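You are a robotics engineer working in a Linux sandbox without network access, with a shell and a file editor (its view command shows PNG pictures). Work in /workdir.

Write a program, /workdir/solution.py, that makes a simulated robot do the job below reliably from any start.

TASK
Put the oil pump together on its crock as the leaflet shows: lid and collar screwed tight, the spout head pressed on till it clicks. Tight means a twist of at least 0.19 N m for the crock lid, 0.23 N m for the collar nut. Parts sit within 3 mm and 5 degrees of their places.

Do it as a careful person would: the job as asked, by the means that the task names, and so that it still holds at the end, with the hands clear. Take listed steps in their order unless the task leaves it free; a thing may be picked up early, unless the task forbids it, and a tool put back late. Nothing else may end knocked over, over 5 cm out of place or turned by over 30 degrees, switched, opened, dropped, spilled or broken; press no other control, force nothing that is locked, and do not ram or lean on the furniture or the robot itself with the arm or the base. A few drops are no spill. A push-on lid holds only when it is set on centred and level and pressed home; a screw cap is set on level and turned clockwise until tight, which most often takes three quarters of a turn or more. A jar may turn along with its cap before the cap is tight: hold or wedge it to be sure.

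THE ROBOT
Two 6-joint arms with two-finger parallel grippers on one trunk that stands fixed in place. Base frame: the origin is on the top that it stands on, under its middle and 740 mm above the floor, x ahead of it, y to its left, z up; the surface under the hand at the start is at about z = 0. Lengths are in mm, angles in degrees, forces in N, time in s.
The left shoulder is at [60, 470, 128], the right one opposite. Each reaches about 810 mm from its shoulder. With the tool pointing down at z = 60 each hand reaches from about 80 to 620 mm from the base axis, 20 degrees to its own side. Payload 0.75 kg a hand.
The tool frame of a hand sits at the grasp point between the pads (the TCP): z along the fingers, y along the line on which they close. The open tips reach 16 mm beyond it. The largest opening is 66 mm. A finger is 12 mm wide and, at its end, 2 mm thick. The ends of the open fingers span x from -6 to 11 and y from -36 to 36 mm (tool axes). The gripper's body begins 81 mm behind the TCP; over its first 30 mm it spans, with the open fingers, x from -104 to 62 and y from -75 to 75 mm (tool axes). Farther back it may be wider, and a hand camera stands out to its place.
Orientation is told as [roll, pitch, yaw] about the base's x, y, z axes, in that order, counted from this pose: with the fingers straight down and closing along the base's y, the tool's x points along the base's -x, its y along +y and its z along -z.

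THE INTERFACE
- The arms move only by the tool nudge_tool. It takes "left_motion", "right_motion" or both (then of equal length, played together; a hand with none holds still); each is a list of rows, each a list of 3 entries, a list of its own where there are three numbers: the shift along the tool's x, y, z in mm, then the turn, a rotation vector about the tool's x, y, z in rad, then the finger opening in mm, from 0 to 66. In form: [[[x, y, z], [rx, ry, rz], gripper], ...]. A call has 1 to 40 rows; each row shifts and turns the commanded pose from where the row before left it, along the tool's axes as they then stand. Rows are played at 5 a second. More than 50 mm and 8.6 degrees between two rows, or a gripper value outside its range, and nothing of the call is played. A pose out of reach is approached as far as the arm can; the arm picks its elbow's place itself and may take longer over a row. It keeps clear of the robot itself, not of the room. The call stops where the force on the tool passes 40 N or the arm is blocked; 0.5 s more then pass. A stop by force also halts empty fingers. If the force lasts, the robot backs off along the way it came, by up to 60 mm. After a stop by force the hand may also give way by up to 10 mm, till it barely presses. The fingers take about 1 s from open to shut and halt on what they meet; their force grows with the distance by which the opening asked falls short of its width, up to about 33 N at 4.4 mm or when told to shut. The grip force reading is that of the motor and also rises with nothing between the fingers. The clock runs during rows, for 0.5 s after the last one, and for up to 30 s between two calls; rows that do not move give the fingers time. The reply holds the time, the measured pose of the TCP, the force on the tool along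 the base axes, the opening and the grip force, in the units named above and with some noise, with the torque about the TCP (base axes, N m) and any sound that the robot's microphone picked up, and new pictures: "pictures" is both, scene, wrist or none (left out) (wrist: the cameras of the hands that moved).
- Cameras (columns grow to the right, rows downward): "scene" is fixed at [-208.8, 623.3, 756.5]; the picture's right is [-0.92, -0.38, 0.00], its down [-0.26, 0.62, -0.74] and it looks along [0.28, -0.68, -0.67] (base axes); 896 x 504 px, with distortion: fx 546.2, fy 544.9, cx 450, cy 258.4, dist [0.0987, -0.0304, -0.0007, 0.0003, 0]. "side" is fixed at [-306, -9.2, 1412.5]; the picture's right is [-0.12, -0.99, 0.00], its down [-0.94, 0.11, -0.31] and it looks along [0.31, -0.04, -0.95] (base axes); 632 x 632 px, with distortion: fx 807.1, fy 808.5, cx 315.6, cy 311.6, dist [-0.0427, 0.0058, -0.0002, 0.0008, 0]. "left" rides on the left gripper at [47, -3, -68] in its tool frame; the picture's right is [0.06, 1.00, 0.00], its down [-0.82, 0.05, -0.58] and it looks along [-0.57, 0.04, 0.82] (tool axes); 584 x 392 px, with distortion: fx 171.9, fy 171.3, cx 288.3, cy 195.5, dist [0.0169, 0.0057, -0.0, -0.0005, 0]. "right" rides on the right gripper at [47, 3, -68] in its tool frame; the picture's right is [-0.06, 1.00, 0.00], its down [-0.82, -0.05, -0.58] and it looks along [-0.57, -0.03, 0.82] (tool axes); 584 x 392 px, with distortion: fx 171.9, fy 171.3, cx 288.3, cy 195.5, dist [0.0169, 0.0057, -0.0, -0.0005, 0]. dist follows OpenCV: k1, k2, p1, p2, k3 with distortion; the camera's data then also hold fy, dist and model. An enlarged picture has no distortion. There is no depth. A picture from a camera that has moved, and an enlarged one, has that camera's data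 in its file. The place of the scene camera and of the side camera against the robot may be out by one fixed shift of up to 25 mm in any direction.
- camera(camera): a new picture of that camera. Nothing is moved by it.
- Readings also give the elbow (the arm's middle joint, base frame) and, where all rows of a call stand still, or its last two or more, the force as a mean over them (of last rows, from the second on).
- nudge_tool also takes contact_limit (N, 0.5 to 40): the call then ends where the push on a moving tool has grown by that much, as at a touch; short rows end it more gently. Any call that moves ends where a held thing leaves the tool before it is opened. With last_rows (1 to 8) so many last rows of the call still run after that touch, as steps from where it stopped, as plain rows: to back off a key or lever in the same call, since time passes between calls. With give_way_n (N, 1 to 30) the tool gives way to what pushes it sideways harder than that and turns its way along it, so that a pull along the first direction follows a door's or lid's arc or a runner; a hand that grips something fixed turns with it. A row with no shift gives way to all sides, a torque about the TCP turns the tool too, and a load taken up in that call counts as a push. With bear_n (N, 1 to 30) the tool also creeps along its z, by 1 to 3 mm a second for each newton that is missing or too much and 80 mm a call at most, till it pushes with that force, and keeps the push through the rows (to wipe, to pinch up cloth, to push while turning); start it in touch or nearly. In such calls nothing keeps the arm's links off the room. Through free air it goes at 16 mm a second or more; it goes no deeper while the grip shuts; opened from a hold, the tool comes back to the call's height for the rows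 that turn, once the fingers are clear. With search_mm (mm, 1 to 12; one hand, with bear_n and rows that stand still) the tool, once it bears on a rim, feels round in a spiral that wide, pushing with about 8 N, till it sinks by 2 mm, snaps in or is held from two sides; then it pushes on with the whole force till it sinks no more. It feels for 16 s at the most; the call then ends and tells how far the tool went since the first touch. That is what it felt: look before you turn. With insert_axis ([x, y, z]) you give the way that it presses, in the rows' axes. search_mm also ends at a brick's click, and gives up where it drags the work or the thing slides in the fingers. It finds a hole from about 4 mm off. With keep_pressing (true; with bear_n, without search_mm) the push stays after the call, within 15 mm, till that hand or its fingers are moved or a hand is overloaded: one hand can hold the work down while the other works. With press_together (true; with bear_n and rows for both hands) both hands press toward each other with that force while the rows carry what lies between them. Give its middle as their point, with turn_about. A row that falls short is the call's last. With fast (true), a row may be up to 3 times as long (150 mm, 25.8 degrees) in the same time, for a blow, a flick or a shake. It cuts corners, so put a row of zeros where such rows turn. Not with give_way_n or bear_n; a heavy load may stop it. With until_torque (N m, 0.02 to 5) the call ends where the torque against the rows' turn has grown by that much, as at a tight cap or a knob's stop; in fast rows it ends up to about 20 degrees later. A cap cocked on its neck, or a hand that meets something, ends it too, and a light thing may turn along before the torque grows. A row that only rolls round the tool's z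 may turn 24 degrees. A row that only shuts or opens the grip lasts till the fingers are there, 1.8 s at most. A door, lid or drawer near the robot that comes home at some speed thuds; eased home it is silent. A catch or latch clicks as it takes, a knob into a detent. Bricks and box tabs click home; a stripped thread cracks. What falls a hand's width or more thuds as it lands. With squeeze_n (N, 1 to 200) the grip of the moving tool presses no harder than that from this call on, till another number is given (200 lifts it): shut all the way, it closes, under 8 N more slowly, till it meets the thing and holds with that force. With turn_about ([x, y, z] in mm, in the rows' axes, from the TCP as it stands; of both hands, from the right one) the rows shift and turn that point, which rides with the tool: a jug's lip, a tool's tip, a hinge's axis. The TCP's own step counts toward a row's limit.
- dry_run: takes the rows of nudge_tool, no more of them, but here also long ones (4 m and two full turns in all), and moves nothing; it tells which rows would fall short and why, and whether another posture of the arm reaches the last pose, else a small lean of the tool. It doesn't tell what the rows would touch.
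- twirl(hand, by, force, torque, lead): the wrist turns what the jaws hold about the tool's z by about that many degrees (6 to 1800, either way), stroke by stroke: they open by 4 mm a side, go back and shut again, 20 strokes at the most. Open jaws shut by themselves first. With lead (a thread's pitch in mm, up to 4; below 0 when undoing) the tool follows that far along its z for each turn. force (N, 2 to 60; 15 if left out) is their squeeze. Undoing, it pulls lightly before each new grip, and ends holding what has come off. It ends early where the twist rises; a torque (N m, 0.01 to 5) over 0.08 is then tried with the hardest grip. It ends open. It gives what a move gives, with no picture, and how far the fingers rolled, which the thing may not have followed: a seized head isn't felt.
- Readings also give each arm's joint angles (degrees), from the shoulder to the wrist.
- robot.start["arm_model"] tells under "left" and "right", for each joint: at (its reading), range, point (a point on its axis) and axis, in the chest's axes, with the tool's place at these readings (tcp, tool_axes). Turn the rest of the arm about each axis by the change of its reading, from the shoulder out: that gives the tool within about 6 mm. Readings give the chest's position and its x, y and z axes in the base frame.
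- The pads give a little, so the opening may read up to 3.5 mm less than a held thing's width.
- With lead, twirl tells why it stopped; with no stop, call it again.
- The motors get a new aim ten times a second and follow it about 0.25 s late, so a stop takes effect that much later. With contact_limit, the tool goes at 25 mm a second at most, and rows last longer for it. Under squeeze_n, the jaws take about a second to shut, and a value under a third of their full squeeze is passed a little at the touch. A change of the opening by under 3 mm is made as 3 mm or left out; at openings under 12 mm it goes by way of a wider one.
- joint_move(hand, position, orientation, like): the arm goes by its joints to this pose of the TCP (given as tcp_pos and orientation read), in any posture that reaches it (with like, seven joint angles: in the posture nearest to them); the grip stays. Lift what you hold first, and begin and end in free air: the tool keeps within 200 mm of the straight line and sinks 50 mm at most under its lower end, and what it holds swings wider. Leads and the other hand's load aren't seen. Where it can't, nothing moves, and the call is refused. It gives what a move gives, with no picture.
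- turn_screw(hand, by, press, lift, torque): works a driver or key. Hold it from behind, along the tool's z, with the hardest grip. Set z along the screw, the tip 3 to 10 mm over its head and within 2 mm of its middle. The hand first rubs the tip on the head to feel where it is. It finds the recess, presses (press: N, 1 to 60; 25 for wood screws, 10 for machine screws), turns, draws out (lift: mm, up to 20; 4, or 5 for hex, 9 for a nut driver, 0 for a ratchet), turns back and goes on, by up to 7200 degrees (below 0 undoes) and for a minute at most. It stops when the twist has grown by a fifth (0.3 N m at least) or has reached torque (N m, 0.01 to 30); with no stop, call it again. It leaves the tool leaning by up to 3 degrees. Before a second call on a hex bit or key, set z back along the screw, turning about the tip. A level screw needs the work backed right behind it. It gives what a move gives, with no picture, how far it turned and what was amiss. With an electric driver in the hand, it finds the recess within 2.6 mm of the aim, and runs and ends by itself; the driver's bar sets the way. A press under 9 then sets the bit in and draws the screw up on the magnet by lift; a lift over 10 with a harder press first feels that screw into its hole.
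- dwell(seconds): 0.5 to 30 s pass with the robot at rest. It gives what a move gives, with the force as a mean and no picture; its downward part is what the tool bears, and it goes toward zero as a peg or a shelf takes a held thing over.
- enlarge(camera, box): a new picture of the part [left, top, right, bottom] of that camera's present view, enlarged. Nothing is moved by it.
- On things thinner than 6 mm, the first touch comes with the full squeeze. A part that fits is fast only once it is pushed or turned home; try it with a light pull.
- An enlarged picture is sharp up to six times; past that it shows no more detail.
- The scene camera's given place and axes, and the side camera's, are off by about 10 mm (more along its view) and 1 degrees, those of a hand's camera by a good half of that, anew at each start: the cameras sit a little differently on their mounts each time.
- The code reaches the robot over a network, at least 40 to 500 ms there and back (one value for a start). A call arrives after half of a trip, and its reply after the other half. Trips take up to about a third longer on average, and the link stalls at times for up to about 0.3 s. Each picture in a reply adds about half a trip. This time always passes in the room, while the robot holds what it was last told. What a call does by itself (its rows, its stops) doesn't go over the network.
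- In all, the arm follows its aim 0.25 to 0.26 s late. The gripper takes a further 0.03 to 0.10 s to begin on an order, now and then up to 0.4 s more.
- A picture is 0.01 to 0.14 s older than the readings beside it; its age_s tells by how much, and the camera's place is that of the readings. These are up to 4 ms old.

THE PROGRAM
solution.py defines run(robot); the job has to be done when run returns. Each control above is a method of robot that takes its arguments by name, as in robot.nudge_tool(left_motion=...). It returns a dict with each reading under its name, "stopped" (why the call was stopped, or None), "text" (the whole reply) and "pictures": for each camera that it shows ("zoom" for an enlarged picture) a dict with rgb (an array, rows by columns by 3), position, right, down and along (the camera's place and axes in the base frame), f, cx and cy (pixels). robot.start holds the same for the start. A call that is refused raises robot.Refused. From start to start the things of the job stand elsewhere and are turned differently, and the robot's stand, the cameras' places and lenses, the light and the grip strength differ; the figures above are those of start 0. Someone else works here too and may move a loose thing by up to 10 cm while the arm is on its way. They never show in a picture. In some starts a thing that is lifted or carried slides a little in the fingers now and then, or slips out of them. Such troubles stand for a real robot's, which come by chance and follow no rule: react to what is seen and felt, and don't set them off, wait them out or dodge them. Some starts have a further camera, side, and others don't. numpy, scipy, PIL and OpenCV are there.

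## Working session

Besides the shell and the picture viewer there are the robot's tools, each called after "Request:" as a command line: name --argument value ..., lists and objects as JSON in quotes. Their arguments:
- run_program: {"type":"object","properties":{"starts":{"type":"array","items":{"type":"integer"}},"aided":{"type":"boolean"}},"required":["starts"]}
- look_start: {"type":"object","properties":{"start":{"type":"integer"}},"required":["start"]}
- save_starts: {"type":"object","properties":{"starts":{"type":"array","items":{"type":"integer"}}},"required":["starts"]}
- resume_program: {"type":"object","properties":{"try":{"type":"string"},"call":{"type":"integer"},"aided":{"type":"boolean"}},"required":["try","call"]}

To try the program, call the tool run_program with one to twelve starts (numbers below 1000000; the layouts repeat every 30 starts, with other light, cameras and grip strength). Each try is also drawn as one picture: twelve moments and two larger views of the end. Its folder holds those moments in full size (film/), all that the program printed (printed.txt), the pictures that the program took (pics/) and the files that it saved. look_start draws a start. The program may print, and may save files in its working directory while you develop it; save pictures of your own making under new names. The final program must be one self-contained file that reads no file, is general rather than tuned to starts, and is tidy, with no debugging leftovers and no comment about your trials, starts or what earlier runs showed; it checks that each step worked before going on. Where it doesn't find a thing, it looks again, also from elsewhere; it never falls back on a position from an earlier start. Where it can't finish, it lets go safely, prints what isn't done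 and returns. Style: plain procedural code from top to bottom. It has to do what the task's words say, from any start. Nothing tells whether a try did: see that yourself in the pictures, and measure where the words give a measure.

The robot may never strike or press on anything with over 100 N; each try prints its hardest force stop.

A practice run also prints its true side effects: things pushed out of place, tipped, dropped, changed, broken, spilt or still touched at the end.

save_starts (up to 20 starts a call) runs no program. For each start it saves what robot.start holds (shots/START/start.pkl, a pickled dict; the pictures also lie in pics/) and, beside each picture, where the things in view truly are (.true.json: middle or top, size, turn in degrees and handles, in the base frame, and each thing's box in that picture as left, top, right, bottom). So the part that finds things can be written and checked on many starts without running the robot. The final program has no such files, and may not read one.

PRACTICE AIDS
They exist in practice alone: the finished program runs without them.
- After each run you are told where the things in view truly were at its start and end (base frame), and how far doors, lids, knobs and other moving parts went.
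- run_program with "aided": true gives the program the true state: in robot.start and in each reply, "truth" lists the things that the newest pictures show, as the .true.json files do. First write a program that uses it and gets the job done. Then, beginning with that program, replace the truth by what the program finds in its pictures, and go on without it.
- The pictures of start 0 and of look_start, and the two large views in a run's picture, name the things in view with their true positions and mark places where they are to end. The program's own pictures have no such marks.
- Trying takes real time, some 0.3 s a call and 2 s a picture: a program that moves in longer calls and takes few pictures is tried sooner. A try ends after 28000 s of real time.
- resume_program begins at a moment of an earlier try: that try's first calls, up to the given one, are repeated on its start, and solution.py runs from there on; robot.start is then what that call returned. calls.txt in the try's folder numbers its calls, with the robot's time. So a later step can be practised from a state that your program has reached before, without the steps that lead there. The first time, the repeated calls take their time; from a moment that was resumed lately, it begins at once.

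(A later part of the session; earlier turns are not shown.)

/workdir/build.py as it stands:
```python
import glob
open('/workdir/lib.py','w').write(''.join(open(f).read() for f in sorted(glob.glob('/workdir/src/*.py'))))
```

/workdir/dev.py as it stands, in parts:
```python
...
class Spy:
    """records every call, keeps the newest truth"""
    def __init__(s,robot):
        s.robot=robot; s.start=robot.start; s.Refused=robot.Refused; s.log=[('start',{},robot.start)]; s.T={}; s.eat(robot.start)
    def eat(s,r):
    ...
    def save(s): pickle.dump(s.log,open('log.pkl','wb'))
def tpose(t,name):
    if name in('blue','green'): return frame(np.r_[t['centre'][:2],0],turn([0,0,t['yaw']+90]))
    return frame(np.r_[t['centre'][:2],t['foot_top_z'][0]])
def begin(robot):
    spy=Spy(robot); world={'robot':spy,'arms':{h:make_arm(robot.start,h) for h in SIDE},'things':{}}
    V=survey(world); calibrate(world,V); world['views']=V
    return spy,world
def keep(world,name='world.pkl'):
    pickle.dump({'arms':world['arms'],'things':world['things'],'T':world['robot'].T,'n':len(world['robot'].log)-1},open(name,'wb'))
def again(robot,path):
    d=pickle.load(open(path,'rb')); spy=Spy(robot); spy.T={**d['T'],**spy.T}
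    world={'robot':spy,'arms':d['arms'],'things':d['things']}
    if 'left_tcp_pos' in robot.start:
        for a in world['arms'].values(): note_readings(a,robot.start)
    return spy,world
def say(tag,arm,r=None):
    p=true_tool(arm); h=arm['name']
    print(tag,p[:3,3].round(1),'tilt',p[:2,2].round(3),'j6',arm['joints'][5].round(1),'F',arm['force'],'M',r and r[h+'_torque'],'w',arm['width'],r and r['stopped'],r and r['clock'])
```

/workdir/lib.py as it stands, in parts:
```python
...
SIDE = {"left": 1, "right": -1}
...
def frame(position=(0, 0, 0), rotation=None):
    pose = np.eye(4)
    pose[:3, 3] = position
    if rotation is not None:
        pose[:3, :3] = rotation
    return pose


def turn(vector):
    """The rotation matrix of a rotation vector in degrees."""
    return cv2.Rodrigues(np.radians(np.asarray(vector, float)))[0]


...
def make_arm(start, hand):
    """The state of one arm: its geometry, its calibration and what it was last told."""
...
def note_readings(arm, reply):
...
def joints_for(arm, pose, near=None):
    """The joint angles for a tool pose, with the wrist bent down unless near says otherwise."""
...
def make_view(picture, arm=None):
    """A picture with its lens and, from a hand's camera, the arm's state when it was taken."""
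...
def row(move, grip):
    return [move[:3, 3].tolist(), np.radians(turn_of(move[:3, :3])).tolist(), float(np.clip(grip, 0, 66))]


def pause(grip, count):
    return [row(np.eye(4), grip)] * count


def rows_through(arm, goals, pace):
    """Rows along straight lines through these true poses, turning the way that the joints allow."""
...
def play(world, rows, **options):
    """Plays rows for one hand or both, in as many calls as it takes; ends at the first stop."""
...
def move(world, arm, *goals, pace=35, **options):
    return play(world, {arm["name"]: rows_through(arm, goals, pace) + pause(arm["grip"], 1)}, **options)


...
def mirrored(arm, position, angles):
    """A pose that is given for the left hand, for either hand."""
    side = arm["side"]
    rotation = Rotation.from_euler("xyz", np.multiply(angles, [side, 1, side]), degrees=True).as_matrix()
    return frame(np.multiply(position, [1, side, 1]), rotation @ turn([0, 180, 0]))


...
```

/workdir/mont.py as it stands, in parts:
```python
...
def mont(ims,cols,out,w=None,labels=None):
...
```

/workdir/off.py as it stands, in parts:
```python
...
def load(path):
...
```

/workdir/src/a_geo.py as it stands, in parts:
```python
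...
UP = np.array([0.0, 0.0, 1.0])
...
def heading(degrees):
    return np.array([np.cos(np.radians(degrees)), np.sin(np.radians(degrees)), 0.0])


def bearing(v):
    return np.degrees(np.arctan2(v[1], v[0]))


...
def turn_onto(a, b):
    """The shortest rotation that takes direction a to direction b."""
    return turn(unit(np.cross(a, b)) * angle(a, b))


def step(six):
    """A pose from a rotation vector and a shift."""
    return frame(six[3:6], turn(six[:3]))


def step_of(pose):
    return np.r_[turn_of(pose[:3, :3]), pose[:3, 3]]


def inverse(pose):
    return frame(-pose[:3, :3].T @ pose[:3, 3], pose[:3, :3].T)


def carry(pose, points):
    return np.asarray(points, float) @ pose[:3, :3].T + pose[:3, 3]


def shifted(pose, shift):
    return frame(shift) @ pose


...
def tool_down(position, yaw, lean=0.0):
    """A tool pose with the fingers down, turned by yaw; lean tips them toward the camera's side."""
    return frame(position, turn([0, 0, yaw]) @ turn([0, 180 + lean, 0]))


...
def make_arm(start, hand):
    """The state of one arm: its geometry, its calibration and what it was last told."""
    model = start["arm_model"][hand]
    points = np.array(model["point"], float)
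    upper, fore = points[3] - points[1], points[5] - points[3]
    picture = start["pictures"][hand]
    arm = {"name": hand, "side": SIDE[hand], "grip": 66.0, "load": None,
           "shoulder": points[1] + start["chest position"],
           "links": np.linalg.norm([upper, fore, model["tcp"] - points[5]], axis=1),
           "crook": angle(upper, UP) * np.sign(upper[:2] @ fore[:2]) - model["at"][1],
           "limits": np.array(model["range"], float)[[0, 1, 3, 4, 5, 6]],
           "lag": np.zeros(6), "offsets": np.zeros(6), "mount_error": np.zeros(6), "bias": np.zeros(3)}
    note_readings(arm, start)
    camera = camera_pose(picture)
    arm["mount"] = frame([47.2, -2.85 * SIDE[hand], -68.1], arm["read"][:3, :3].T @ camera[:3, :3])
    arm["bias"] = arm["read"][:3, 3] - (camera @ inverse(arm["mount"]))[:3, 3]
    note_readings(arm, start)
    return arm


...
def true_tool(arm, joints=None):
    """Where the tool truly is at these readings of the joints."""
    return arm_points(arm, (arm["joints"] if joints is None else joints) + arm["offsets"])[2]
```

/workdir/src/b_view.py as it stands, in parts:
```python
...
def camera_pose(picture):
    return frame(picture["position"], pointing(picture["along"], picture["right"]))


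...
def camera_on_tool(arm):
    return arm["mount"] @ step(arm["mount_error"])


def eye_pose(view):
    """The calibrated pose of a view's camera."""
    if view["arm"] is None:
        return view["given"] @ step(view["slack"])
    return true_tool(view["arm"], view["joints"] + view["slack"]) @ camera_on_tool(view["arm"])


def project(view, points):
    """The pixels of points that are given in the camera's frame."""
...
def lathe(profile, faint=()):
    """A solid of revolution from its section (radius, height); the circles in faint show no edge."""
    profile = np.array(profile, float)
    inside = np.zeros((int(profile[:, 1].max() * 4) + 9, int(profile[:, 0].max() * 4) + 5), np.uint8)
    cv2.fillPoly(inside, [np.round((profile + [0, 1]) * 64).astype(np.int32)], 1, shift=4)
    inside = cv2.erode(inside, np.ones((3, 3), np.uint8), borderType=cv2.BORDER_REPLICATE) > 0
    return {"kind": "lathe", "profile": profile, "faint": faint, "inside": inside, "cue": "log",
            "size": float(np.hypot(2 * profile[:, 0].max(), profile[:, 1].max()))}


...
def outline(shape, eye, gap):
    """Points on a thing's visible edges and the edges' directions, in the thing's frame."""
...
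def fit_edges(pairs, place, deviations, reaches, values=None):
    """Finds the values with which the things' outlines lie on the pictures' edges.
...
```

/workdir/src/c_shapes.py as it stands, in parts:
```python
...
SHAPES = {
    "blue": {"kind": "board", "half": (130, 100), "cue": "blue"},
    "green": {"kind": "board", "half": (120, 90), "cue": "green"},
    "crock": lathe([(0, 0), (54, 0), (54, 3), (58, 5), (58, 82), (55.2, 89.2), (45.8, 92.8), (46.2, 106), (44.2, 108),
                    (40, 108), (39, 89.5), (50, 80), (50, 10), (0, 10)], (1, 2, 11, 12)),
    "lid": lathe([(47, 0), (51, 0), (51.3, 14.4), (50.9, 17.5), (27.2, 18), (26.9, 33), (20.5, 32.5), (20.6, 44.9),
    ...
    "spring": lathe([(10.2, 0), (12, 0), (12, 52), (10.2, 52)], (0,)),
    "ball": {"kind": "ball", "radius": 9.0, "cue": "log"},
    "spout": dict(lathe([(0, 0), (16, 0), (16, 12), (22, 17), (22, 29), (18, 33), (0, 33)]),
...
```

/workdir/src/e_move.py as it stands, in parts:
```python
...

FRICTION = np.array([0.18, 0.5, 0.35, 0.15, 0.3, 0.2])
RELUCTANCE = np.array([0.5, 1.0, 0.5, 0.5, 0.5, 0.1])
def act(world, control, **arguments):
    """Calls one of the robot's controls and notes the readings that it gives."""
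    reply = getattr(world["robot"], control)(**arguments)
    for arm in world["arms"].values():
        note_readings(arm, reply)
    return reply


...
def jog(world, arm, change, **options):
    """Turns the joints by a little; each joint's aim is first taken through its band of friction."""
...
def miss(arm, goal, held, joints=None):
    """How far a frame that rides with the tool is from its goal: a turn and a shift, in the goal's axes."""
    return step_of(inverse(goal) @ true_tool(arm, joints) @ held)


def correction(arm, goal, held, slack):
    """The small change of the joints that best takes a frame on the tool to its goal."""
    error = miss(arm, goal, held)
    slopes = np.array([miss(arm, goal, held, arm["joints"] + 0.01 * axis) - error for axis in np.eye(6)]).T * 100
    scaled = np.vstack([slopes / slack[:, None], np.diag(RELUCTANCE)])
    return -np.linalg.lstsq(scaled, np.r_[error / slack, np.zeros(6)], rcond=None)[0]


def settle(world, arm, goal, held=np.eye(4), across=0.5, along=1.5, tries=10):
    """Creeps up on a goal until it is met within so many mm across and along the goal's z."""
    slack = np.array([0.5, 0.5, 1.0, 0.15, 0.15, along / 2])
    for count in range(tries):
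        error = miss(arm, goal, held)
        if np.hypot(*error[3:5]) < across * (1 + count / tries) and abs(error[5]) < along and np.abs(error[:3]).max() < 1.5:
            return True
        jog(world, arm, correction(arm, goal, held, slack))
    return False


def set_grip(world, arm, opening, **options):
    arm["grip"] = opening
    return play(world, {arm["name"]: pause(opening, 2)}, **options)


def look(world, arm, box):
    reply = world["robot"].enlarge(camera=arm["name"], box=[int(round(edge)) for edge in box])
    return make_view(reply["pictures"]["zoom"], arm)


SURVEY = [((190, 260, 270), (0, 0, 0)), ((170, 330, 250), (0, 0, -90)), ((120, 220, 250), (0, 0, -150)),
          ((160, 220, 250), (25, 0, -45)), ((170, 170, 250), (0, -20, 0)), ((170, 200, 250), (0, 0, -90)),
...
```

View /workdir/v/a.png

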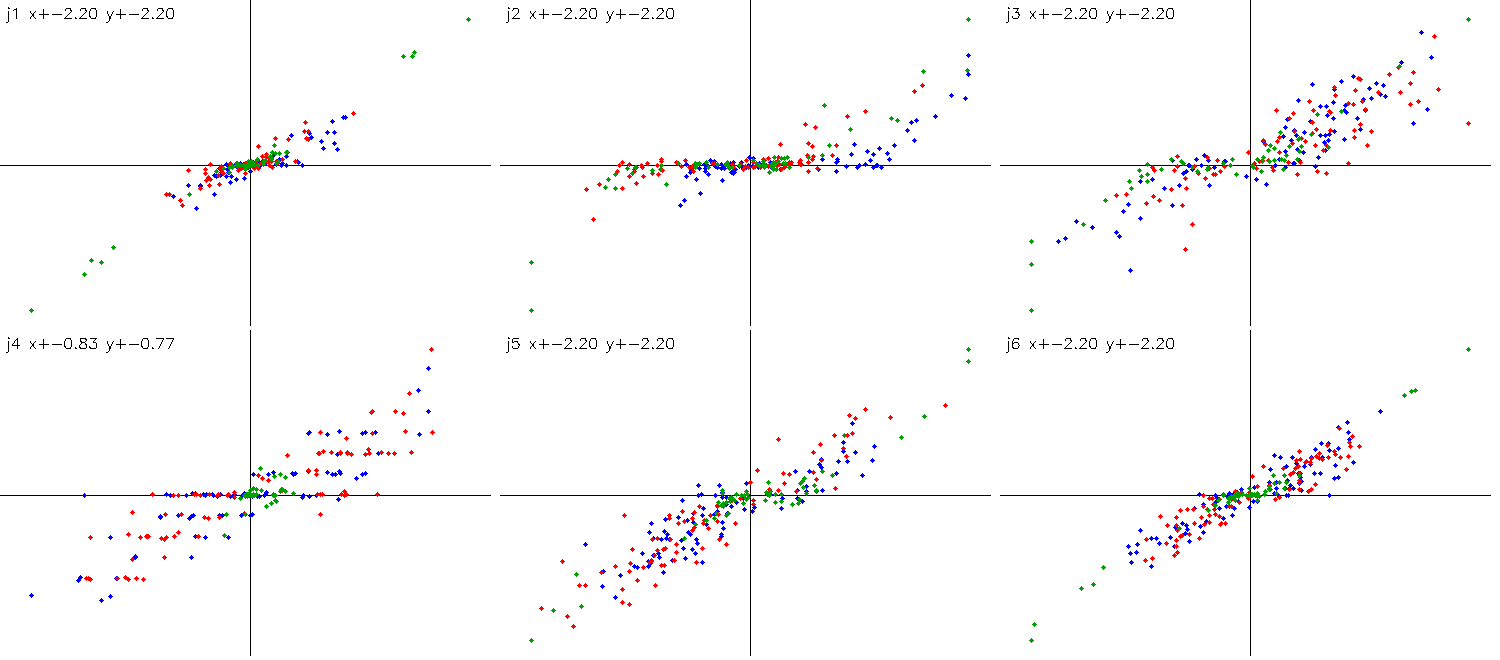

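```bash
cd /workdir && cat > sim1.py <<'E'
from dev import *
import lib
# residual statistics of the joint response
h='right';Rs=[]
for run in ('008_start1','008_start4'):
    log=pickle.load(open(f'runs/{run}/log.pkl','rb'))
    a=make_arm(log[0][2],h); cmd=a['read'].copy(); E=[];M=[];X=[]
    for n,k,r in log[1:]:
        if r['stopped']: break
        for sh,rv,g in k[h+'_motion']: cmd=cmd@frame(sh,turn(np.degrees(rv)))
        q=a['joints']; note_readings(a,r)
        if a['joints'][1]>15 and len(k[h+'_motion'])<3: E.append(joints_for(a,cmd)-a['joints']); M.append(a['joints']-q)
    E,M=np.array(E),np.array(M); res=np.full(E.shape,np.nan)
    for j in range(6):
        for sg in(1,-1):
            m=M[:,j]*sg>.09
            if m.sum()>2: res[m,j]=E[m,j]-E[m,j].mean(); print(run,j+1,sg,m.sum(),E[m,j].mean().round(2),E[m,j].std().round(2),np.polyfit(M[m,j],E[m,j],1))
    Rs.append(res)
R=np.vstack(Rs)
print(np.array([[np.corrcoef(*R[~np.isnan(R[:,[i,j]]).any(1)][:,[i,j]].T)[0,1] for j in range(6)] for i in range(6)]))
E
python sim1.py
```

```text
008_start1 1 1 14 0.06 0.16 [-0.28  0.16]
008_start1 1 -1 16 -0.27 0.13 [-0.18 -0.32]
008_start1 2 1 18 0.07 0.36 [ 0.4  -0.12]
008_start1 2 -1 12 -0.87 0.32 [ 0.19 -0.83]
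008_start1 3 1 51 0.44 0.31 [-0.27  0.62]
008_start1 3 -1 21 0.0 0.36 [0.02 0.01]
008_start1 4 1 28 0.55 0.12 [-0.12  0.58]
008_start1 4 -1 25 0.4 0.12 [0.15 0.43]
008_start1 5 1 19 -0.08 0.33 [ 0.35 -0.22]
008_start1 5 -1 56 -0.31 0.24 [-0.11 -0.38]
008_start1 6 1 38 -0.03 0.2 [-0.31  0.11]
008_start1 6 -1 30 -0.28 0.17 [ 0.11 -0.23]
008_start4 1 1 14 -0.05 0.12 [ 0.1  -0.08]
008_start4 1 -1 15 -0.25 0.11 [ 0.13 -0.22]
008_start4 2 1 15 -0.04 0.2 [ 0.08 -0.07]
008_start4 2 -1 11 -1.08 0.46 [ 0.51 -0.95]
008_start4 3 1 51 0.55 0.38 [-0.03  0.57]
008_start4 3 -1 17 0.28 0.44 [-0.3   0.16]
008_start4 4 1 32 0.58 0.11 [-0.24  0.64]
008_start4 4 -1 30 0.38 0.11 [0.01 0.38]
008_start4 5 1 22 -0.2 0.27 [-0.15 -0.11]
008_start4 5 -1 59 -0.34 0.27 [-0.18 -0.47]
008_start4 6 1 36 0.03 0.17 [-0.02  0.04]
008_start4 6 -1 37 -0.19 0.17 [-0.31 -0.32]
[[ 1.   -0.14 -0.32 -0.52  0.23  0.53]
 [-0.14  1.   -0.29  0.04  0.23 -0.  ]
 [-0.32 -0.29  1.   -0.08 -0.77  0.03]
 [-0.52  0.04 -0.08  1.    0.02 -0.31]
 [ 0.23  0.23 -0.77  0.02  1.   -0.02]
 [ 0.53 -0.    0.03 -0.31 -0.02  1.  ]]
```

```bash
cd /workdir && cat > solution.py <<'E'
import sys; sys.path.insert(0,'/workdir')
from dev import *
def run(robot):
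    spy=Spy(robot); w={'robot':spy,'arms':{h:make_arm(robot.start,h) for h in SIDE},'things':{}}
    L,R=w['arms']['left'],w['arms']['right']
    play(w,{a['name']:rows_through(a,[mirrored(a,(260,200,290),(0,0,0)),mirrored(a,(200,300,260),(0,0,-60))],35) for a in (L,R)})
    f=open('out.txt','w')
    for mode in ('plain','wiggle','slow','still'):
      for d in ([0,0,-1],[1,0,0]):
        move(w,R,tool_down([187,-20,220],75)); Rm=R['read'][:3,:3].copy(); d=np.array(d,float)
        play(w,{'right':[row(frame(Rm.T@d*10),66)]*2+pause(66,1)}); p0=R['read'][:3,3].copy(); out=[]
        for i in range(14):
            rows=[row(frame(Rm.T@d*.7),66)]
            if mode=='wiggle': rows+=[row(step([0,0,4,0,0,0]),66),row(step([0,0,-4,0,0,0]),66)]
            if mode=='slow': rows=[row(frame(Rm.T@d*.7/5),66)]*5
            if mode=='still': rows+=pause(66,6)
            play(w,{'right':rows}); out.append(R['read'][:3,3]-p0-d*.7*(i+1))
        print(mode,d,'\n',np.array(out).T.round(1),file=f)
    f.close(); spy.save()
E
```

```text
(no output)
```

Request:
run_program --starts '[4]' --aided true

```text
start 4: the program ran to its end; ended at 176 s after 129 calls; force stops 0; side effects: none; picture: runs/009_start4/film.png
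truly, at the start (base frame, mm): pump barrel middle [221.0, -374.0, 60.0], turned -91.0 degrees; valve ball middle [156.0, -167.0, 17.0], turned 74.0 degrees; pump spring middle [13.0, -139.0, 12.0], turned -99.0 degrees; piston rod middle [105.0, -264.0, 56.0], turned -93.0 degrees; crock lid middle [242.0, 137.0, 31.0], turned 15.0 degrees; collar nut middle [112.0, 138.0, 19.0], turned 173.0 degrees; spout head middle [153.0, 302.0, 25.0], turned 80.0 degrees; oil pump leaflet middle [443.0, -5.0, 133.0], turned -95.0 degrees; stoneware crock middle [187.0, -20.0, 54.0], turned -90.0 degrees; green drying board middle [157.0, -227.0, 15.0], turned -93.0 degrees; blue drying board middle [171.0, 229.0, 4.0], turned -93.0 degrees
truly, at the end (base frame, mm): pump barrel middle [221.0, -374.0, 60.0], turned -91.0 degrees; valve ball middle [156.0, -167.0, 17.0], turned 74.0 degrees; pump spring middle [13.0, -139.0, 12.0], turned -99.0 degrees; piston rod middle [105.0, -264.0, 56.0], turned -93.0 degrees; crock lid middle [242.0, 137.0, 31.0], turned 15.0 degrees; collar nut middle [112.0, 138.0, 19.0], turned 173.0 degrees; spout head middle [153.0, 302.0, 25.0], turned 80.0 degrees; stoneware crock middle [187.0, -20.0, 54.0], turned -90.0 degrees; oil pump leaflet middle [443.0, -5.0, 133.0], turned -95.0 degrees; blue drying board middle [171.0, 229.0, 4.0], turned -93.0 degrees; green drying board middle [157.0, -227.0, 15.0], turned -93.0 degrees
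```

```bash
cd /workdir && cat runs/009_start*/out.txt | tr -d ','
```

```text
plain [ 0.  0. -1.] 
 [[ 0.4  0.1 -0.2  0.  -0.1  0.   0.1  0.  -0.1  0.   0.1  0.2  0.1  0.1]
 [ 0.3 -0.1 -0.4 -0.2 -0.2 -0.2  0.2  0.2  0.1  0.5  0.6  0.8  0.2  0.2]
 [ 0.1 -1.2 -1.8 -2.6 -2.1 -1.5 -1.1 -0.6 -2.4 -2.2 -2.  -1.5 -3.  -2.5]]
plain [1. 0. 0.] 
 [[-0.6 -0.3 -0.6 -0.7 -0.2 -0.9 -0.4  0.1 -0.2  0.5  0.3 -0.1 -0.1  0.1]
 [ 0.1  0.5  0.5  1.   0.8  0.9  1.2  1.4  1.4  1.7  1.6  1.2  1.   0.9]
 [-0.1  0.   0.7  0.6  0.   0.1  0.5  0.4  0.4  0.   0.   0.1  0.1 -1.3]]
wiggle [ 0.  0. -1.] 
 [[-0.5 -0.5 -0.6 -0.1 -0.2  0.   0.1  0.2 -0.1 -0.2 -0.2 -0.2 -0.2 -0.1]
 [-1.1 -0.9 -1.3 -1.4 -1.4 -1.  -0.7 -0.2 -0.6 -1.3 -1.5 -1.5 -1.3 -1.4]
 [-1.  -0.6  0.4  1.3  2.2  1.8  2.5  1.9  1.2  0.3  0.8  1.6  2.4  0.8]]
wiggle [1. 0. 0.] 
 [[-0.7 -0.9 -0.  -0.3  0.7  0.3  0.3 -0.  -0.   0.4  0.1  0.7  0.1  0.8]
 [ 0.1  0.4  0.2  0.2 -0.3 -0.2 -0.2 -0.3 -0.4 -1.1 -0.1 -0.1  0.  -0.2]
 [ 0.1  0.7  0.2  0.2  0.9  0.8  0.6  0.6  0.7  0.5  0.2  0.  -0.1 -0.3]]
slow [ 0.  0. -1.] 
 [[-0.1 -0.6 -0.6 -0.6 -1.  -1.  -1.1 -1.4 -1.7 -1.6 -1.7 -1.7 -1.8 -1.8]
 [-0.1 -1.4 -1.5 -1.3 -1.1 -0.9 -1.1 -1.6 -1.6 -1.4 -1.1 -1.1 -1.1 -1.1]
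 [ 0.9  0.9  1.5  2.4  3.1  3.9  4.   2.5  3.4  4.3  5.6  6.5  7.4  6.2]]
slow [1. 0. 0.] 
 [[-0.6 -1.1 -1.2 -0.9 -1.3 -0.9 -1.1 -0.9 -0.9 -1.4 -1.9 -2.4 -3.  -3.3]
 [ 0.5  0.7  0.9  0.5  0.8  0.9  0.9  0.7  0.6  0.9  0.8  0.8  0.5 -0.3]
 [-1.1 -1.1 -1.3 -1.3 -1.4 -1.2 -1.3 -1.9 -1.7 -2.8 -3.  -3.2 -3.3 -2.6]]
still [ 0.  0. -1.] 
 [[ 0.1  0.1  0.   0.2  0.2  0.  -0.3 -0.4 -0.3 -0.3 -0.2 -0.2 -0.1 -0.1]
 [ 0.1  0.2  0.  -0.4 -0.4 -0.5 -0.7 -0.9 -0.8 -0.5 -0.3 -0.4 -0.2 -0.3]
 [-0.2  0.1  0.9 -0.   0.5  0.4  0.1  0.9  1.7  2.3  2.6  3.3  2.8  3.4]]
still [1. 0. 0.] 
 [[-0.3 -0.2 -0.8 -0.3 -0.9 -0.3 -0.1 -0.1  0.1  0.2  0.   0.2  0.4 -0.2]
 [ 1.   1.1  1.2  1.4  1.9  2.1  1.6  1.7  1.6  1.4  1.3  1.3  1.4  1.5]
 [-0.2 -0.2 -0.2 -1.5 -0.6 -0.7 -0.6 -0.8 -0.8 -1.  -0.8 -1.  -2.1 -1.9]]
```

```bash
cd /workdir && python - <<'E'
s=open('src/e_move.py').read()
s=s.replace('FRICTION = np.array([0.18, 0.5, 0.35, 0.15, 0.3, 0.2])','FRICTION = np.array([0.08, 0.45, 0.14, 0.05, 0.06, 0.08])')
s=s.replace('''        jog(world, arm, correction(arm, goal, held, slack))
    return False''','''        if jog(world, arm, correction(arm, goal, held, slack))["stopped"]:
            break
    return False''')
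s=s.replace('''SURVEY = [''','''def look_at(world, arm, points):
    """An enlarged picture from a hand's camera that holds these points of the room."""
    lens = arm["lens"]
    pixels = project(lens, carry(inverse(true_tool(arm) @ camera_on_tool(arm)), points))
    low, high = np.clip([pixels.min(0), pixels.max(0)], 0, lens["size"])
    size = lens["size"] * np.clip(((high - low) / lens["size"]).max(), 1 / 6, 1)
    corner = np.clip((low + high - size) / 2, 0, lens["size"] - size)
    return look(world, arm, np.r_[corner, corner + size])


def around(name, pose, margin):
    """Points that enclose a thing with a margin."""
    radius, height = SHAPES[name]["bounds"]
    ring = np.array([(radius + margin) * heading(degrees) for degrees in range(0, 360, 30)])
    return carry(pose, np.vstack([ring, ring + height * UP] + [SHAPES[name].get("tube", ring)]))


def refit(views, name, pose, deviations, reaches, hiders=()):
    """Fits one thing to these views, from a pose near the true one; it turns about its middle."""
    middle = frame(SHAPES[name]["bounds"][1] / 2 * UP)
    eyes = [inverse(eye_pose(view)) for view in views]
    pairs = [(view, SHAPES[name], [(SHAPES[other], eye @ at) for other, at in hiders]) for view, eye in zip(views, eyes)]
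    values, support = fit_edges(pairs, lambda values: [eye @ pose @ middle @ step(values) @ inverse(middle) for eye in eyes],
                                deviations, reaches)
    return pose @ middle @ step(values) @ inverse(middle), support[:, 0] @ support[:, 1] / (support[:, 1].sum() + 5)


SURVEY = [''')
open('src/e_move.py','w').write(s)
s=open('src/a_geo.py').read()
s=s.replace('''    note_readings(arm, start)
    camera = camera_pose(picture)''','''    arm["lens"] = {"focal": picture["f"], "centre": np.array([picture["cx"], picture["cy"]]), "dist": None,
                   "size": np.array(picture["rgb"].shape[1::-1])}
    note_readings(arm, start)
    camera = camera_pose(picture)''')
open('src/a_geo.py','w').write(s)
s=open('src/b_view.py').read()
s=s.replace('''"inside": inside, "cue": "log",''','''"inside": inside, "cue": "log", "bounds": profile.max(0),''')
open('src/b_view.py','w').write(s)
s=open('src/c_shapes.py').read()
s=s.replace('''"radius": 9.0, "cue": "log"}''','''"radius": 9.0, "cue": "log", "bounds": (9.0, 18.0)}''')
open('src/c_shapes.py','w').write(s)
E
cat >> dev.py <<'E'
def draw(v,items,gamma=.7,up=1):
    im=(255*(np.clip(np.exp(v['log'])-15,0,255)/255)**gamma).astype(np.uint8)[...,::-1].copy()
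    if up!=1: im=cv2.resize(im,None,fx=up,fy=up,interpolation=cv2.INTER_CUBIC)
    for n,pose in items:
        A=inverse(eye_pose(v))@pose; eye=inverse(A)[:3,3]
        P=outline(SHAPES[n],eye,max(.5,7/up*np.linalg.norm(eye)/v['focal'][0]))[0]; L=carry(A,P)
        for u in (project(v,L[L[:,2]>10])+.5)*up-.5:
            if np.abs(u).max()<5000: cv2.circle(im,tuple(np.round(u*16).astype(int)),12,(255,0,255),-1,cv2.LINE_AA,4)
    return im
SHOTS=[]
def shot(v,items,tag=''):
    im=draw(v,items); cv2.putText(im,tag,(4,16),0,.5,(0,0,255),1); SHOTS.append(im)
def sheet(name='sheet.png',cols=3):
    from mont import mont
    if SHOTS: mont(SHOTS,cols,name,584)
def natural(arm,p): return bearing(np.asarray(p)-arm['shoulder'])
def wpose(w,name):
    """truth pose carried into the calibrated frame by the nearest board"""
    T=w['robot'].T; b='blue' if T[name]['centre'][1]>0 else 'green'
    d=w['things'][b]@inverse(tpose(T[b],b))
    if abs(d[0,0]-1)>.1: d=w['things'][b]@frame(rotation=turn([0,0,180]))@inverse(tpose(T[b],b))
    return frame(carry(d,tpose(T[name],name)[:3,3]))
LEVEL=[.01,.01,.01,6,6,1.5]
def tr(spy,*names):
    for n in names:
        t=spy.T[n]; print('  truth',n,t['centre'],'yaw',t['yaw'],'tilt',t['tilt'],t['foot_top_z'],{k:v for k,v in t.items() if k not in('name','centre','yaw','tilt','foot_top_z','size','box')})
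def pick(w,a,name,z,yaw=None,x=1.0,opening=66,squeeze=200,above=55):
    P=wpose(w,name); p=P[:3,3]; yaw=natural(a,p) if yaw is None else yaw
    G=tool_down(p+[0,0,z],yaw); a['grip']=opening
    move(w,a,shifted(G,[0,0,250-G[2,3]]),shifted(G,[0,0,above]))
    v=look_at(w,a,around(name,P,10)); P,sup=refit([v],name,P,LEVEL,[6,4,2,1,.5]); shot(v,[(name,P)],name); print('seen',name,P[:3,3],sup)
    G=tool_down(P[:3,3]+[0,0,z],yaw)@frame([-x,0,0]); n=len(w['robot'].log)
    move(w,a,shifted(G,[0,0,25])); ok=settle(w,a,shifted(G,[0,0,20]),across=1.5,along=4)
    move(w,a,shifted(G,[0,0,4]),pace=10); ok=settle(w,a,G,across=.8,along=1); print('settled',ok,len(w['robot'].log)-n,miss(a,G,np.eye(4)))
    r=set_grip(w,a,0,squeeze_n=squeeze); r=set_grip(w,a,0); say('gripped',a,r); print(r[a['name']+'_grasp_force'])
    H=inverse(true_tool(a))@P
    r=move(w,a,shifted(G,[0,0,40]),pace=15); say('lifted',a,r)
    return H
def inhand(w,a,name,H,v=None,sd=(2,2,.01,2,2,2)):
    v=v or look_at(w,a,around(name,true_tool(a)@H,8)); T=true_tool(a,v['joints'])
    P,sup=refit([v],name,T@H,sd,[4,3,2,1,.5]); H2=inverse(T)@P; print('in hand',name,step_of(inverse(H)@H2),H2[:3,3],sup); shot(v,[(name,P)],'held '+name); return H2
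def observe(w,a,at,zoom=70):
    v=look_at(w,a,np.asarray(at)+zoom*np.vstack([np.eye(3),-np.eye(3)])); return v
E
cat > solution.py <<'E'
import sys; sys.path.insert(0,'/workdir')
from dev import *
def run(robot):
    spy,w=begin(robot); L,R=w['arms']['left'],w['arms']['right']
    try:
        C=wpose(w,'crock'); c=C[:3,3]
        # right hand watches from the side
        move(w,R,tool_down(c+[0,-190,150],90,35))
        v=look_at(w,R,around('crock',C,15)); CR,sup=refit([v],'crock',C,LEVEL,[8,5,3,2,1,.5]); print('crock by right',CR[:3,3],sup); shot(v,[('crock',CR)])
        yaw=natural(L,c)+120
        move(w,L,tool_down(c+[0,0,260],yaw-120)); move(w,L,tool_down(c+[0,0,200],yaw-120))
        v=look_at(w,L,around('crock',C,15)); C,sup=refit([v],'crock',C,LEVEL,[8,5,3,2,1,.5]); print('crock by left',C[:3,3],sup); shot(v,[('crock',C)])
        move(w,L,tool_down(c+[0,0,260],yaw-120))
        H=pick(w,L,'lid',36.5)
        move(w,L,shifted(true_tool(L),[0,0,130]))
        H=inhand(w,L,'lid',H)
        goal=frame(C[:3,3]+[0,0,114],(tool_down(c,natural(L,c)+30)@H)[:3,:3]); goal[:3,:3]=turn_onto(goal[:3,2],UP)@goal[:3,:3]
        move(w,L,shifted(goal,[0,0,40])@inverse(H),shifted(goal,[0,0,5])@inverse(H))
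        n=len(spy.log); print(settle(w,L,goal,H),len(spy.log)-n,miss(L,goal,H))
        v=observe(w,R,c+[0,0,115]); P,sup=refit([v],'lid',true_tool(L)@H,[1,1,.01,3,3,3],[5,3,2,1,.5]); print('lid by right',step_of(inverse(CR)@P),sup); shot(v,[('lid',P),('crock',CR)])
        keep(w)
        for i in range(8):
            goal=shifted(goal,[0,0,-2.5]); r=jog(w,L,correction(L,goal,H,np.array([0.5,0.5,1,.15,.15,.4]))); print(goal[2,3].round(1),miss(L,goal,H),L['force'])
            if miss(L,goal,H)[5]>3.5: break
        v=observe(w,R,c+[0,0,115]); shot(v,[]); tr(spy,'lid','crock')
        for i in range(6):
            r=play(w,{'left':[row(step([0,0,10,0,0,0]),0)]*3},bear_n=6,until_torque=.3); say('turn',L,r); print(miss(L,goal,H)); act(w,'camera',camera='scene') if 0 else None
            if r['stopped']: break
        print(r['text'])
        v=observe(w,R,c+[0,0,115]); shot(v,[]); tr(spy,'lid','crock')
        r=act(w,'twirl',hand='left',by=500,force=25,torque=.28,lead=3); print(r['text'])
        v=observe(w,R,c+[0,0,115]); shot(v,[]); tr(spy,'lid','crock')
        L['grip']=66; set_grip(w,L,66); move(w,L,shifted(true_tool(L),[0,0,60])); keep(w,'world2.pkl')
    finally: spy.save(); sheet()
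E
python build.py
```

```text
(no output)
```

Request:
run_program --starts '[1]' --aided true

```text
start 1: the program crashed; ended at 45 s after 41 calls; force stops 0; side effects: pump lid is still touched; picture: runs/010_start1/film.png
truly, at the start (base frame, mm): pump barrel middle [170.0, -296.0, 68.0], turned -62.0 degrees; valve ball middle [283.0, -202.0, 17.0], turned 152.0 degrees; pump spring middle [157.0, -171.0, 34.0], turned 83.0 degrees; piston rod middle [117.0, -290.0, 56.0], turned -90.0 degrees; crock lid middle [227.0, 220.0, 31.0], turned -90.0 degrees; collar nut middle [131.0, 85.0, 11.0], turned -100.0 degrees; spout head middle [6.0, 307.0, 17.0], turned -67.0 degrees; oil pump leaflet middle [435.0, -29.0, 133.0], turned -97.0 degrees; stoneware crock middle [187.0, -20.0, 54.0], turned -90.0 degrees; blue drying board middle [167.0, 220.0, 4.0], turned -90.0 degrees; green drying board middle [167.0, -250.0, 15.0], turned -90.0 degrees
truly, at the end (base frame, mm): pump barrel middle [170.0, -296.0, 68.0], turned -62.0 degrees; valve ball middle [283.0, -202.0, 17.0], turned 152.0 degrees; pump spring middle [157.0, -171.0, 34.0], turned 83.0 degrees; piston rod middle [117.0, -290.0, 56.0], turned -90.0 degrees; crock lid middle [206.0, -6.0, 186.0], turned -79.0 degrees; collar nut middle [131.0, 85.0, 11.0], turned -100.0 degrees; spout head middle [7.0, 307.0, 17.0], turned -67.0 degrees; green drying board middle [167.0, -250.0, 15.0], turned -90.0 degrees; stoneware crock middle [187.0, -20.0, 54.0], turned -90.0 degrees; oil pump leaflet middle [435.0, -29.0, 133.0], turned -97.0 degrees; blue drying board middle [167.0, 220.0, 4.0], turned -90.0 degrees; napkin middle [362.0, -571.0, 16.0], its own corners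 [[402.0, -603.0, 1.0], [350.0, -662.0, 16.0], [258.0, -541.0, 1.0], [460.0, -445.0, 1.0]], 34% lying open
crock by right [188.86 -21.68   1.37] 0.35504310350091783
crock by left [185.61 -25.77   0.26] 0.5421576827276959
seen lid [229.95 214.18   9.91] 0.6420532825668025
settled True 4 [-0.05  0.32  0.09  0.61  0.13  0.65]
gripped [230.2 213.4  45.3] tilt [-0.  0.] j6 -3.3 F [ 1.6 -2.1  7.1] M [0.11, 0.39, 0.07] w 53.0 None 39.6
33.2
lifted [228.9 216.4  76.8] tilt [-0.01  0.02] j6 -3.4 F [-0.5 -1.2 -8.7] M [-0.27, -0.23, -0.07] w 53.0 None 41.0
in hand lid [-0.25 -0.16 -0.    0.01  0.2  -0.07] [ 0.78  0.3  35.43] 0.6746758252820644
Traceback (most recent call last):
  File "solution.py", line 19, in run
    n=len(spy.log); print(settle(w,L,goal,H),len(spy.log)-n,miss(L,goal,H))
                          ~~~~~~^^^^^^^^^^^^
  File "/workdir/lib.py", line 621, in settle
    if jog(world, arm, correction(arm, goal, held, slack))["stopped"]:
       ~~~^^^^^^^^^^^^^^^^^^^^^^^^^^^^^^^^^^^^^^^^^^^^^^^^
  File "/workdir/lib.py", line 594, in jog
    reply = play(world, {arm["name"]: [row(inverse(arm["read"]) @ arm_points(arm, before + aim)[2], arm["grip"])]
  File "/workdir/lib.py", line 579, in play
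    reply = act(world, "nudge_tool", pictures="none", **options,
  File "/workdir/lib.py", line 537, in act
    reply = getattr(world["robot"], control)(**arguments)
  File "/workdir/dev.py", line 15, in g
    r=f(**k); s.log.append((n,k,r)); s.eat(r); return r
Refused: row 1 steps farther than a row can; nothing moved
```

```bash
cd /workdir && grep -v -E "^(right|chest|left_elbow|left_joint)" runs/010_start1/printed.txt | cut -c1-220
```

```text
crock by right [188.86 -21.68   1.37] 0.35504310350091783
crock by left [185.61 -25.77   0.26] 0.5421576827276959
seen lid [229.95 214.18   9.91] 0.6420532825668025
settled True 4 [-0.05  0.32  0.09  0.61  0.13  0.65]
gripped [230.2 213.4  45.3] tilt [-0.  0.] j6 -3.3 F [ 1.6 -2.1  7.1] M [0.11, 0.39, 0.07] w 53.0 None 39.6
33.2
lifted [228.9 216.4  76.8] tilt [-0.01  0.02] j6 -3.4 F [-0.5 -1.2 -8.7] M [-0.27, -0.23, -0.07] w 53.0 None 41.0
in hand lid [-0.25 -0.16 -0.    0.01  0.2  -0.07] [ 0.78  0.3  35.43] 0.6746758252820644
Traceback (most recent call last):
  File "solution.py", line 19, in run
    n=len(spy.log); print(settle(w,L,goal,H),len(spy.log)-n,miss(L,goal,H))
                          ~~~~~~^^^^^^^^^^^^
  File "/workdir/lib.py", line 621, in settle
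    if jog(world, arm, correction(arm, goal, held, slack))["stopped"]:
       ~~~^^^^^^^^^^^^^^^^^^^^^^^^^^^^^^^^^^^^^^^^^^^^^^^^
  File "/workdir/lib.py", line 594, in jog
    reply = play(world, {arm["name"]: [row(inverse(arm["read"]) @ arm_points(arm, before + aim)[2], arm["grip"])]
  File "/workdir/lib.py", line 579, in play
    reply = act(world, "nudge_tool", pictures="none", **options,
  File "/workdir/lib.py", line 537, in act
    reply = getattr(world["robot"], control)(**arguments)
  File "/workdir/dev.py", line 15, in g
    r=f(**k); s.log.append((n,k,r)); s.eat(r); return r
Refused: row 1 steps farther than a row can; nothing moved
```

```bash
cd /workdir && python - <<'E'
import pickle
log=pickle.load(open('runs/010_start1/log.pkl','rb'))
print(log[-1][1].keys(),len(log[-1][1]['left_motion'])); print(log[-1][2]['text'])
E
```

```text
dict_keys(['pictures', 'left_motion']) 11
clock: 44.9
left_tcp_pos: [212.2, -4.7, 193.2]
left_orientation: [5.0, 1.6, -47.1]
left_force: [-5.0, 32.8, -6.1]
left_torque: [0.02, 0.07, -0.17]
left_gripper_width: 53.0
left_grasp_force: 32.9
left_joint angles: [73.7, 33.3, 0.0, 47.8, -3.8, 102.5, 25.8]
left_elbow: [120.1, 264.0, 345.9]
left hand out of reach, approached as far as the arm can: row 8 (row 8: the arm would meet the other arm; short by 4.0 mm and 0.0 degrees)
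right_tcp_pos: [191.4, -215.8, 147.6]
right_orientation: [4.5, 34.8, 93.8]
right_force: [0.1, -12.0, 0.8]
right_torque: [0.55, 0.04, 0.0]
right_gripper_width: 65.9
right_grasp_force: 0.1
right_joint angles: [69.3, 10.2, 0.0, 99.6, -9.8, 103.9, -22.7]
right_elbow: [100.0, -364.9, 413.1]
left joints allow a turn about the tool's z of: [0.0, 0.0]
chest position: [-0.0, 0.1, 128.0]
chest axes: [[1.0, 0.0, 0.0], [0.0, 1.0, 0.0], [0.0, 0.0, 1.0]]
```

View /workdir/runs/010_start1/sheet.png

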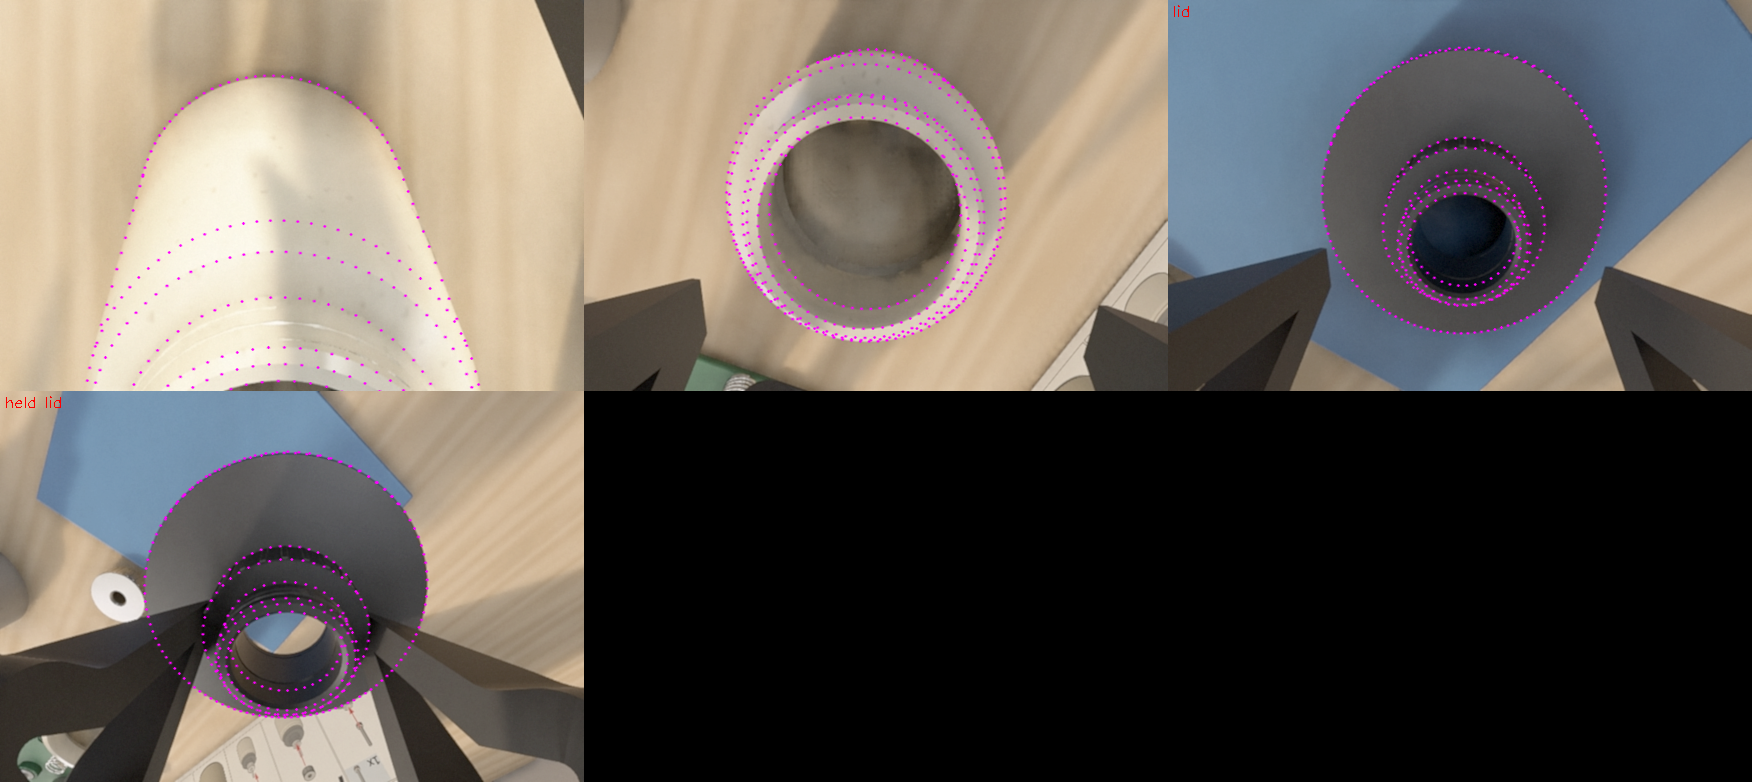

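View /workdir/runs/010_start1/film.png

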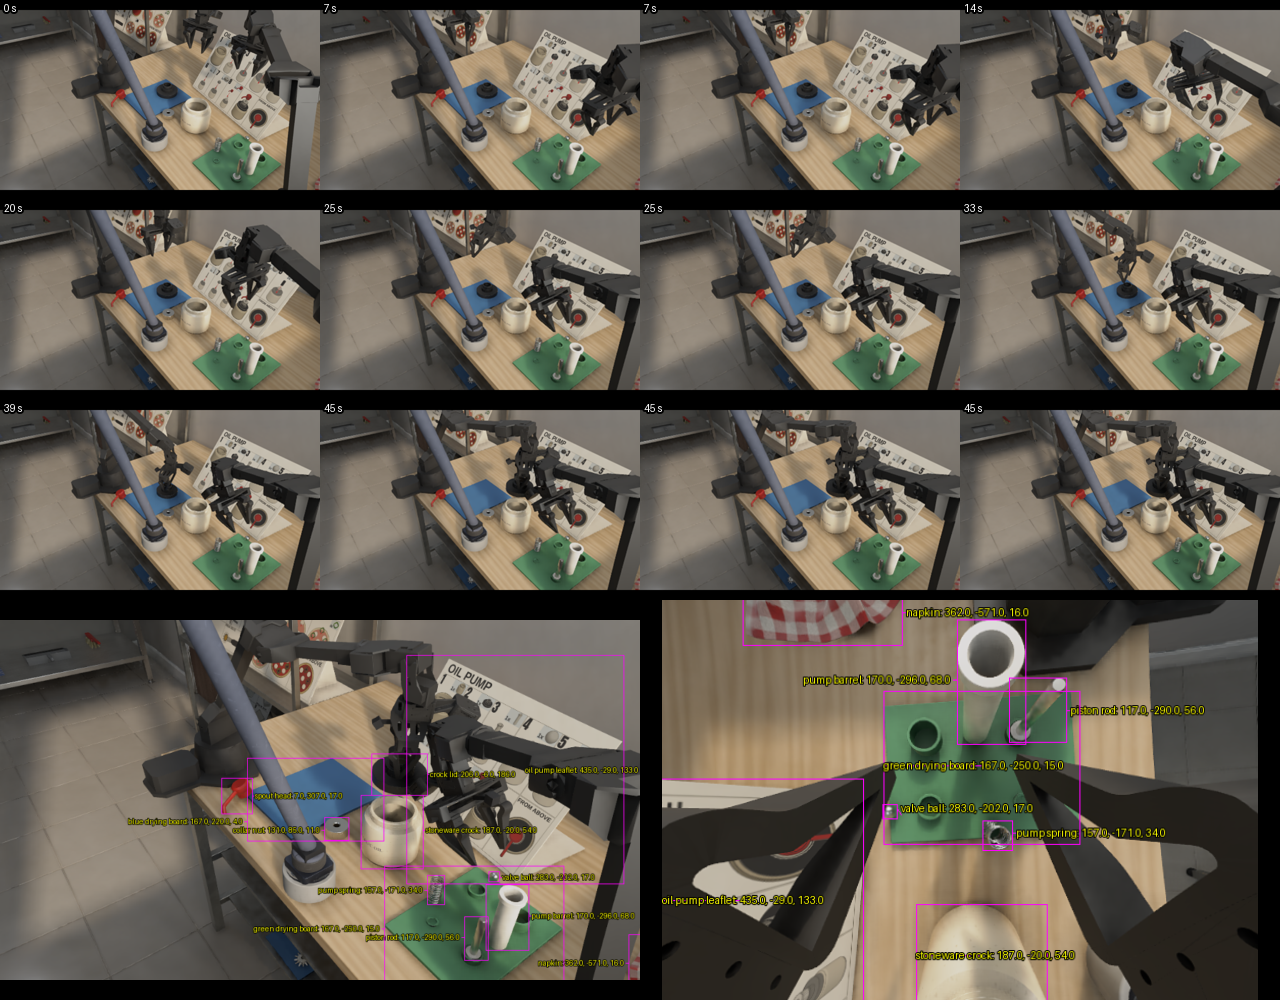

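```bash
cd /workdir && cat >> dev.py <<'E'
def park(w,a): move(w,a,mirrored(a,(200,300,260),(0,0,-60)))
def peek(w,at,z=4):
    """scene zoom for my own eyes, also refreshes truth"""
    spy=w['robot']; p=spy.scene; v=make_view(p); u=project(v,carry(inverse(v['given']),np.array(at,float))); W,H=896/z,504/z
    x,y=np.clip(u[0]-W/2,0,896-W),np.clip(u[1]-H/2,0,504-H)
    r=spy.enlarge(camera='scene',box=[int(x),int(y),int(x+W),int(y+H)]); SHOTS.append(r['pictures']['zoom']['rgb'][...,::-1].copy())
def upright(R): return turn_onto(R[:,2],UP)@R
def short(r): return ' | '.join(l for l in r['text'].split('\n') if not l.startswith(('left_','right_','chest','clock')))
E
sed -i "s/s.T={}; s.eat(robot.start)/s.T={}; s.eat(robot.start); s.scene=(robot.start.get('pictures') or {}).get('scene')/; s/'T':world\['robot'\].T,/'T':world['robot'].T,'scene':world['robot'].scene,/; s/spy.T={\*\*d\['T'\],\*\*spy.T}/spy.T={**d['T'],**spy.T}; spy.scene=d['scene']/" dev.py
cat > solution.py <<'E'
import sys; sys.path.insert(0,'/workdir')
from dev import *
def run(robot):
    spy,w=begin(robot); L,R=w['arms']['left'],w['arms']['right']
    try:
        C=wpose(w,'crock'); c=C[:3,3]; park(w,R)
        yaw=natural(L,c)
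        move(w,L,tool_down(c+[0,0,260],yaw)); move(w,L,tool_down(c+[0,0,200],yaw))
        v=look_at(w,L,around('crock',C,15)); C,sup=refit([v],'crock',C,LEVEL,[8,5,3,2,1,.5]); print('crock by left',C[:3,3],sup); shot(v,[('crock',C)])
        w['things']['crock']=C
        move(w,L,tool_down(c+[0,0,260],yaw))
        H=pick(w,L,'lid',36.5)
        move(w,L,shifted(true_tool(L),[0,0,130]))
        H=inhand(w,L,'lid',H)
        goal=frame(C[:3,3]+[0,0,114],upright((tool_down(c,yaw+120)@H)[:3,:3]))
        move(w,L,shifted(goal,[0,0,40])@inverse(H),shifted(goal,[0,0,5])@inverse(H))
        n=len(spy.log); print(settle(w,L,goal,H),len(spy.log)-n,miss(L,goal,H))
        L['H']=H; keep(w); print('KEPT',len(spy.log)-1)
        for i in range(8):
            goal=shifted(goal,[0,0,-2.5]); r=jog(w,L,correction(L,goal,H,np.array([0.5,0.5,1,.15,.15,.4]))); print(goal[2,3].round(1),miss(L,goal,H),L['force'])
            if miss(L,goal,H)[5]>3.5: break
        peek(w,c+[0,0,115]); tr(spy,'lid','crock')
        for i in range(8):
            r=play(w,{'left':[row(step([0,0,10,0,0,0]),0)]*3},bear_n=6,until_torque=.3); say('turn',L,r); print(miss(L,goal,H),short(r))
            if r['stopped']: break
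        peek(w,c+[0,0,115]); tr(spy,'lid','crock')
        r=act(w,'twirl',hand='left',by=500,force=25,torque=.28,lead=3); print(short(r)); say('twirled',L,r)
        peek(w,c+[0,0,115]); tr(spy,'lid','crock')
        L['grip']=66; set_grip(w,L,66); move(w,L,shifted(true_tool(L),[0,0,60])); keep(w,'world2.pkl'); print('KEPT',len(spy.log)-1)
    finally: spy.save(); sheet()
E
python build.py
```

```text
(no output)
```

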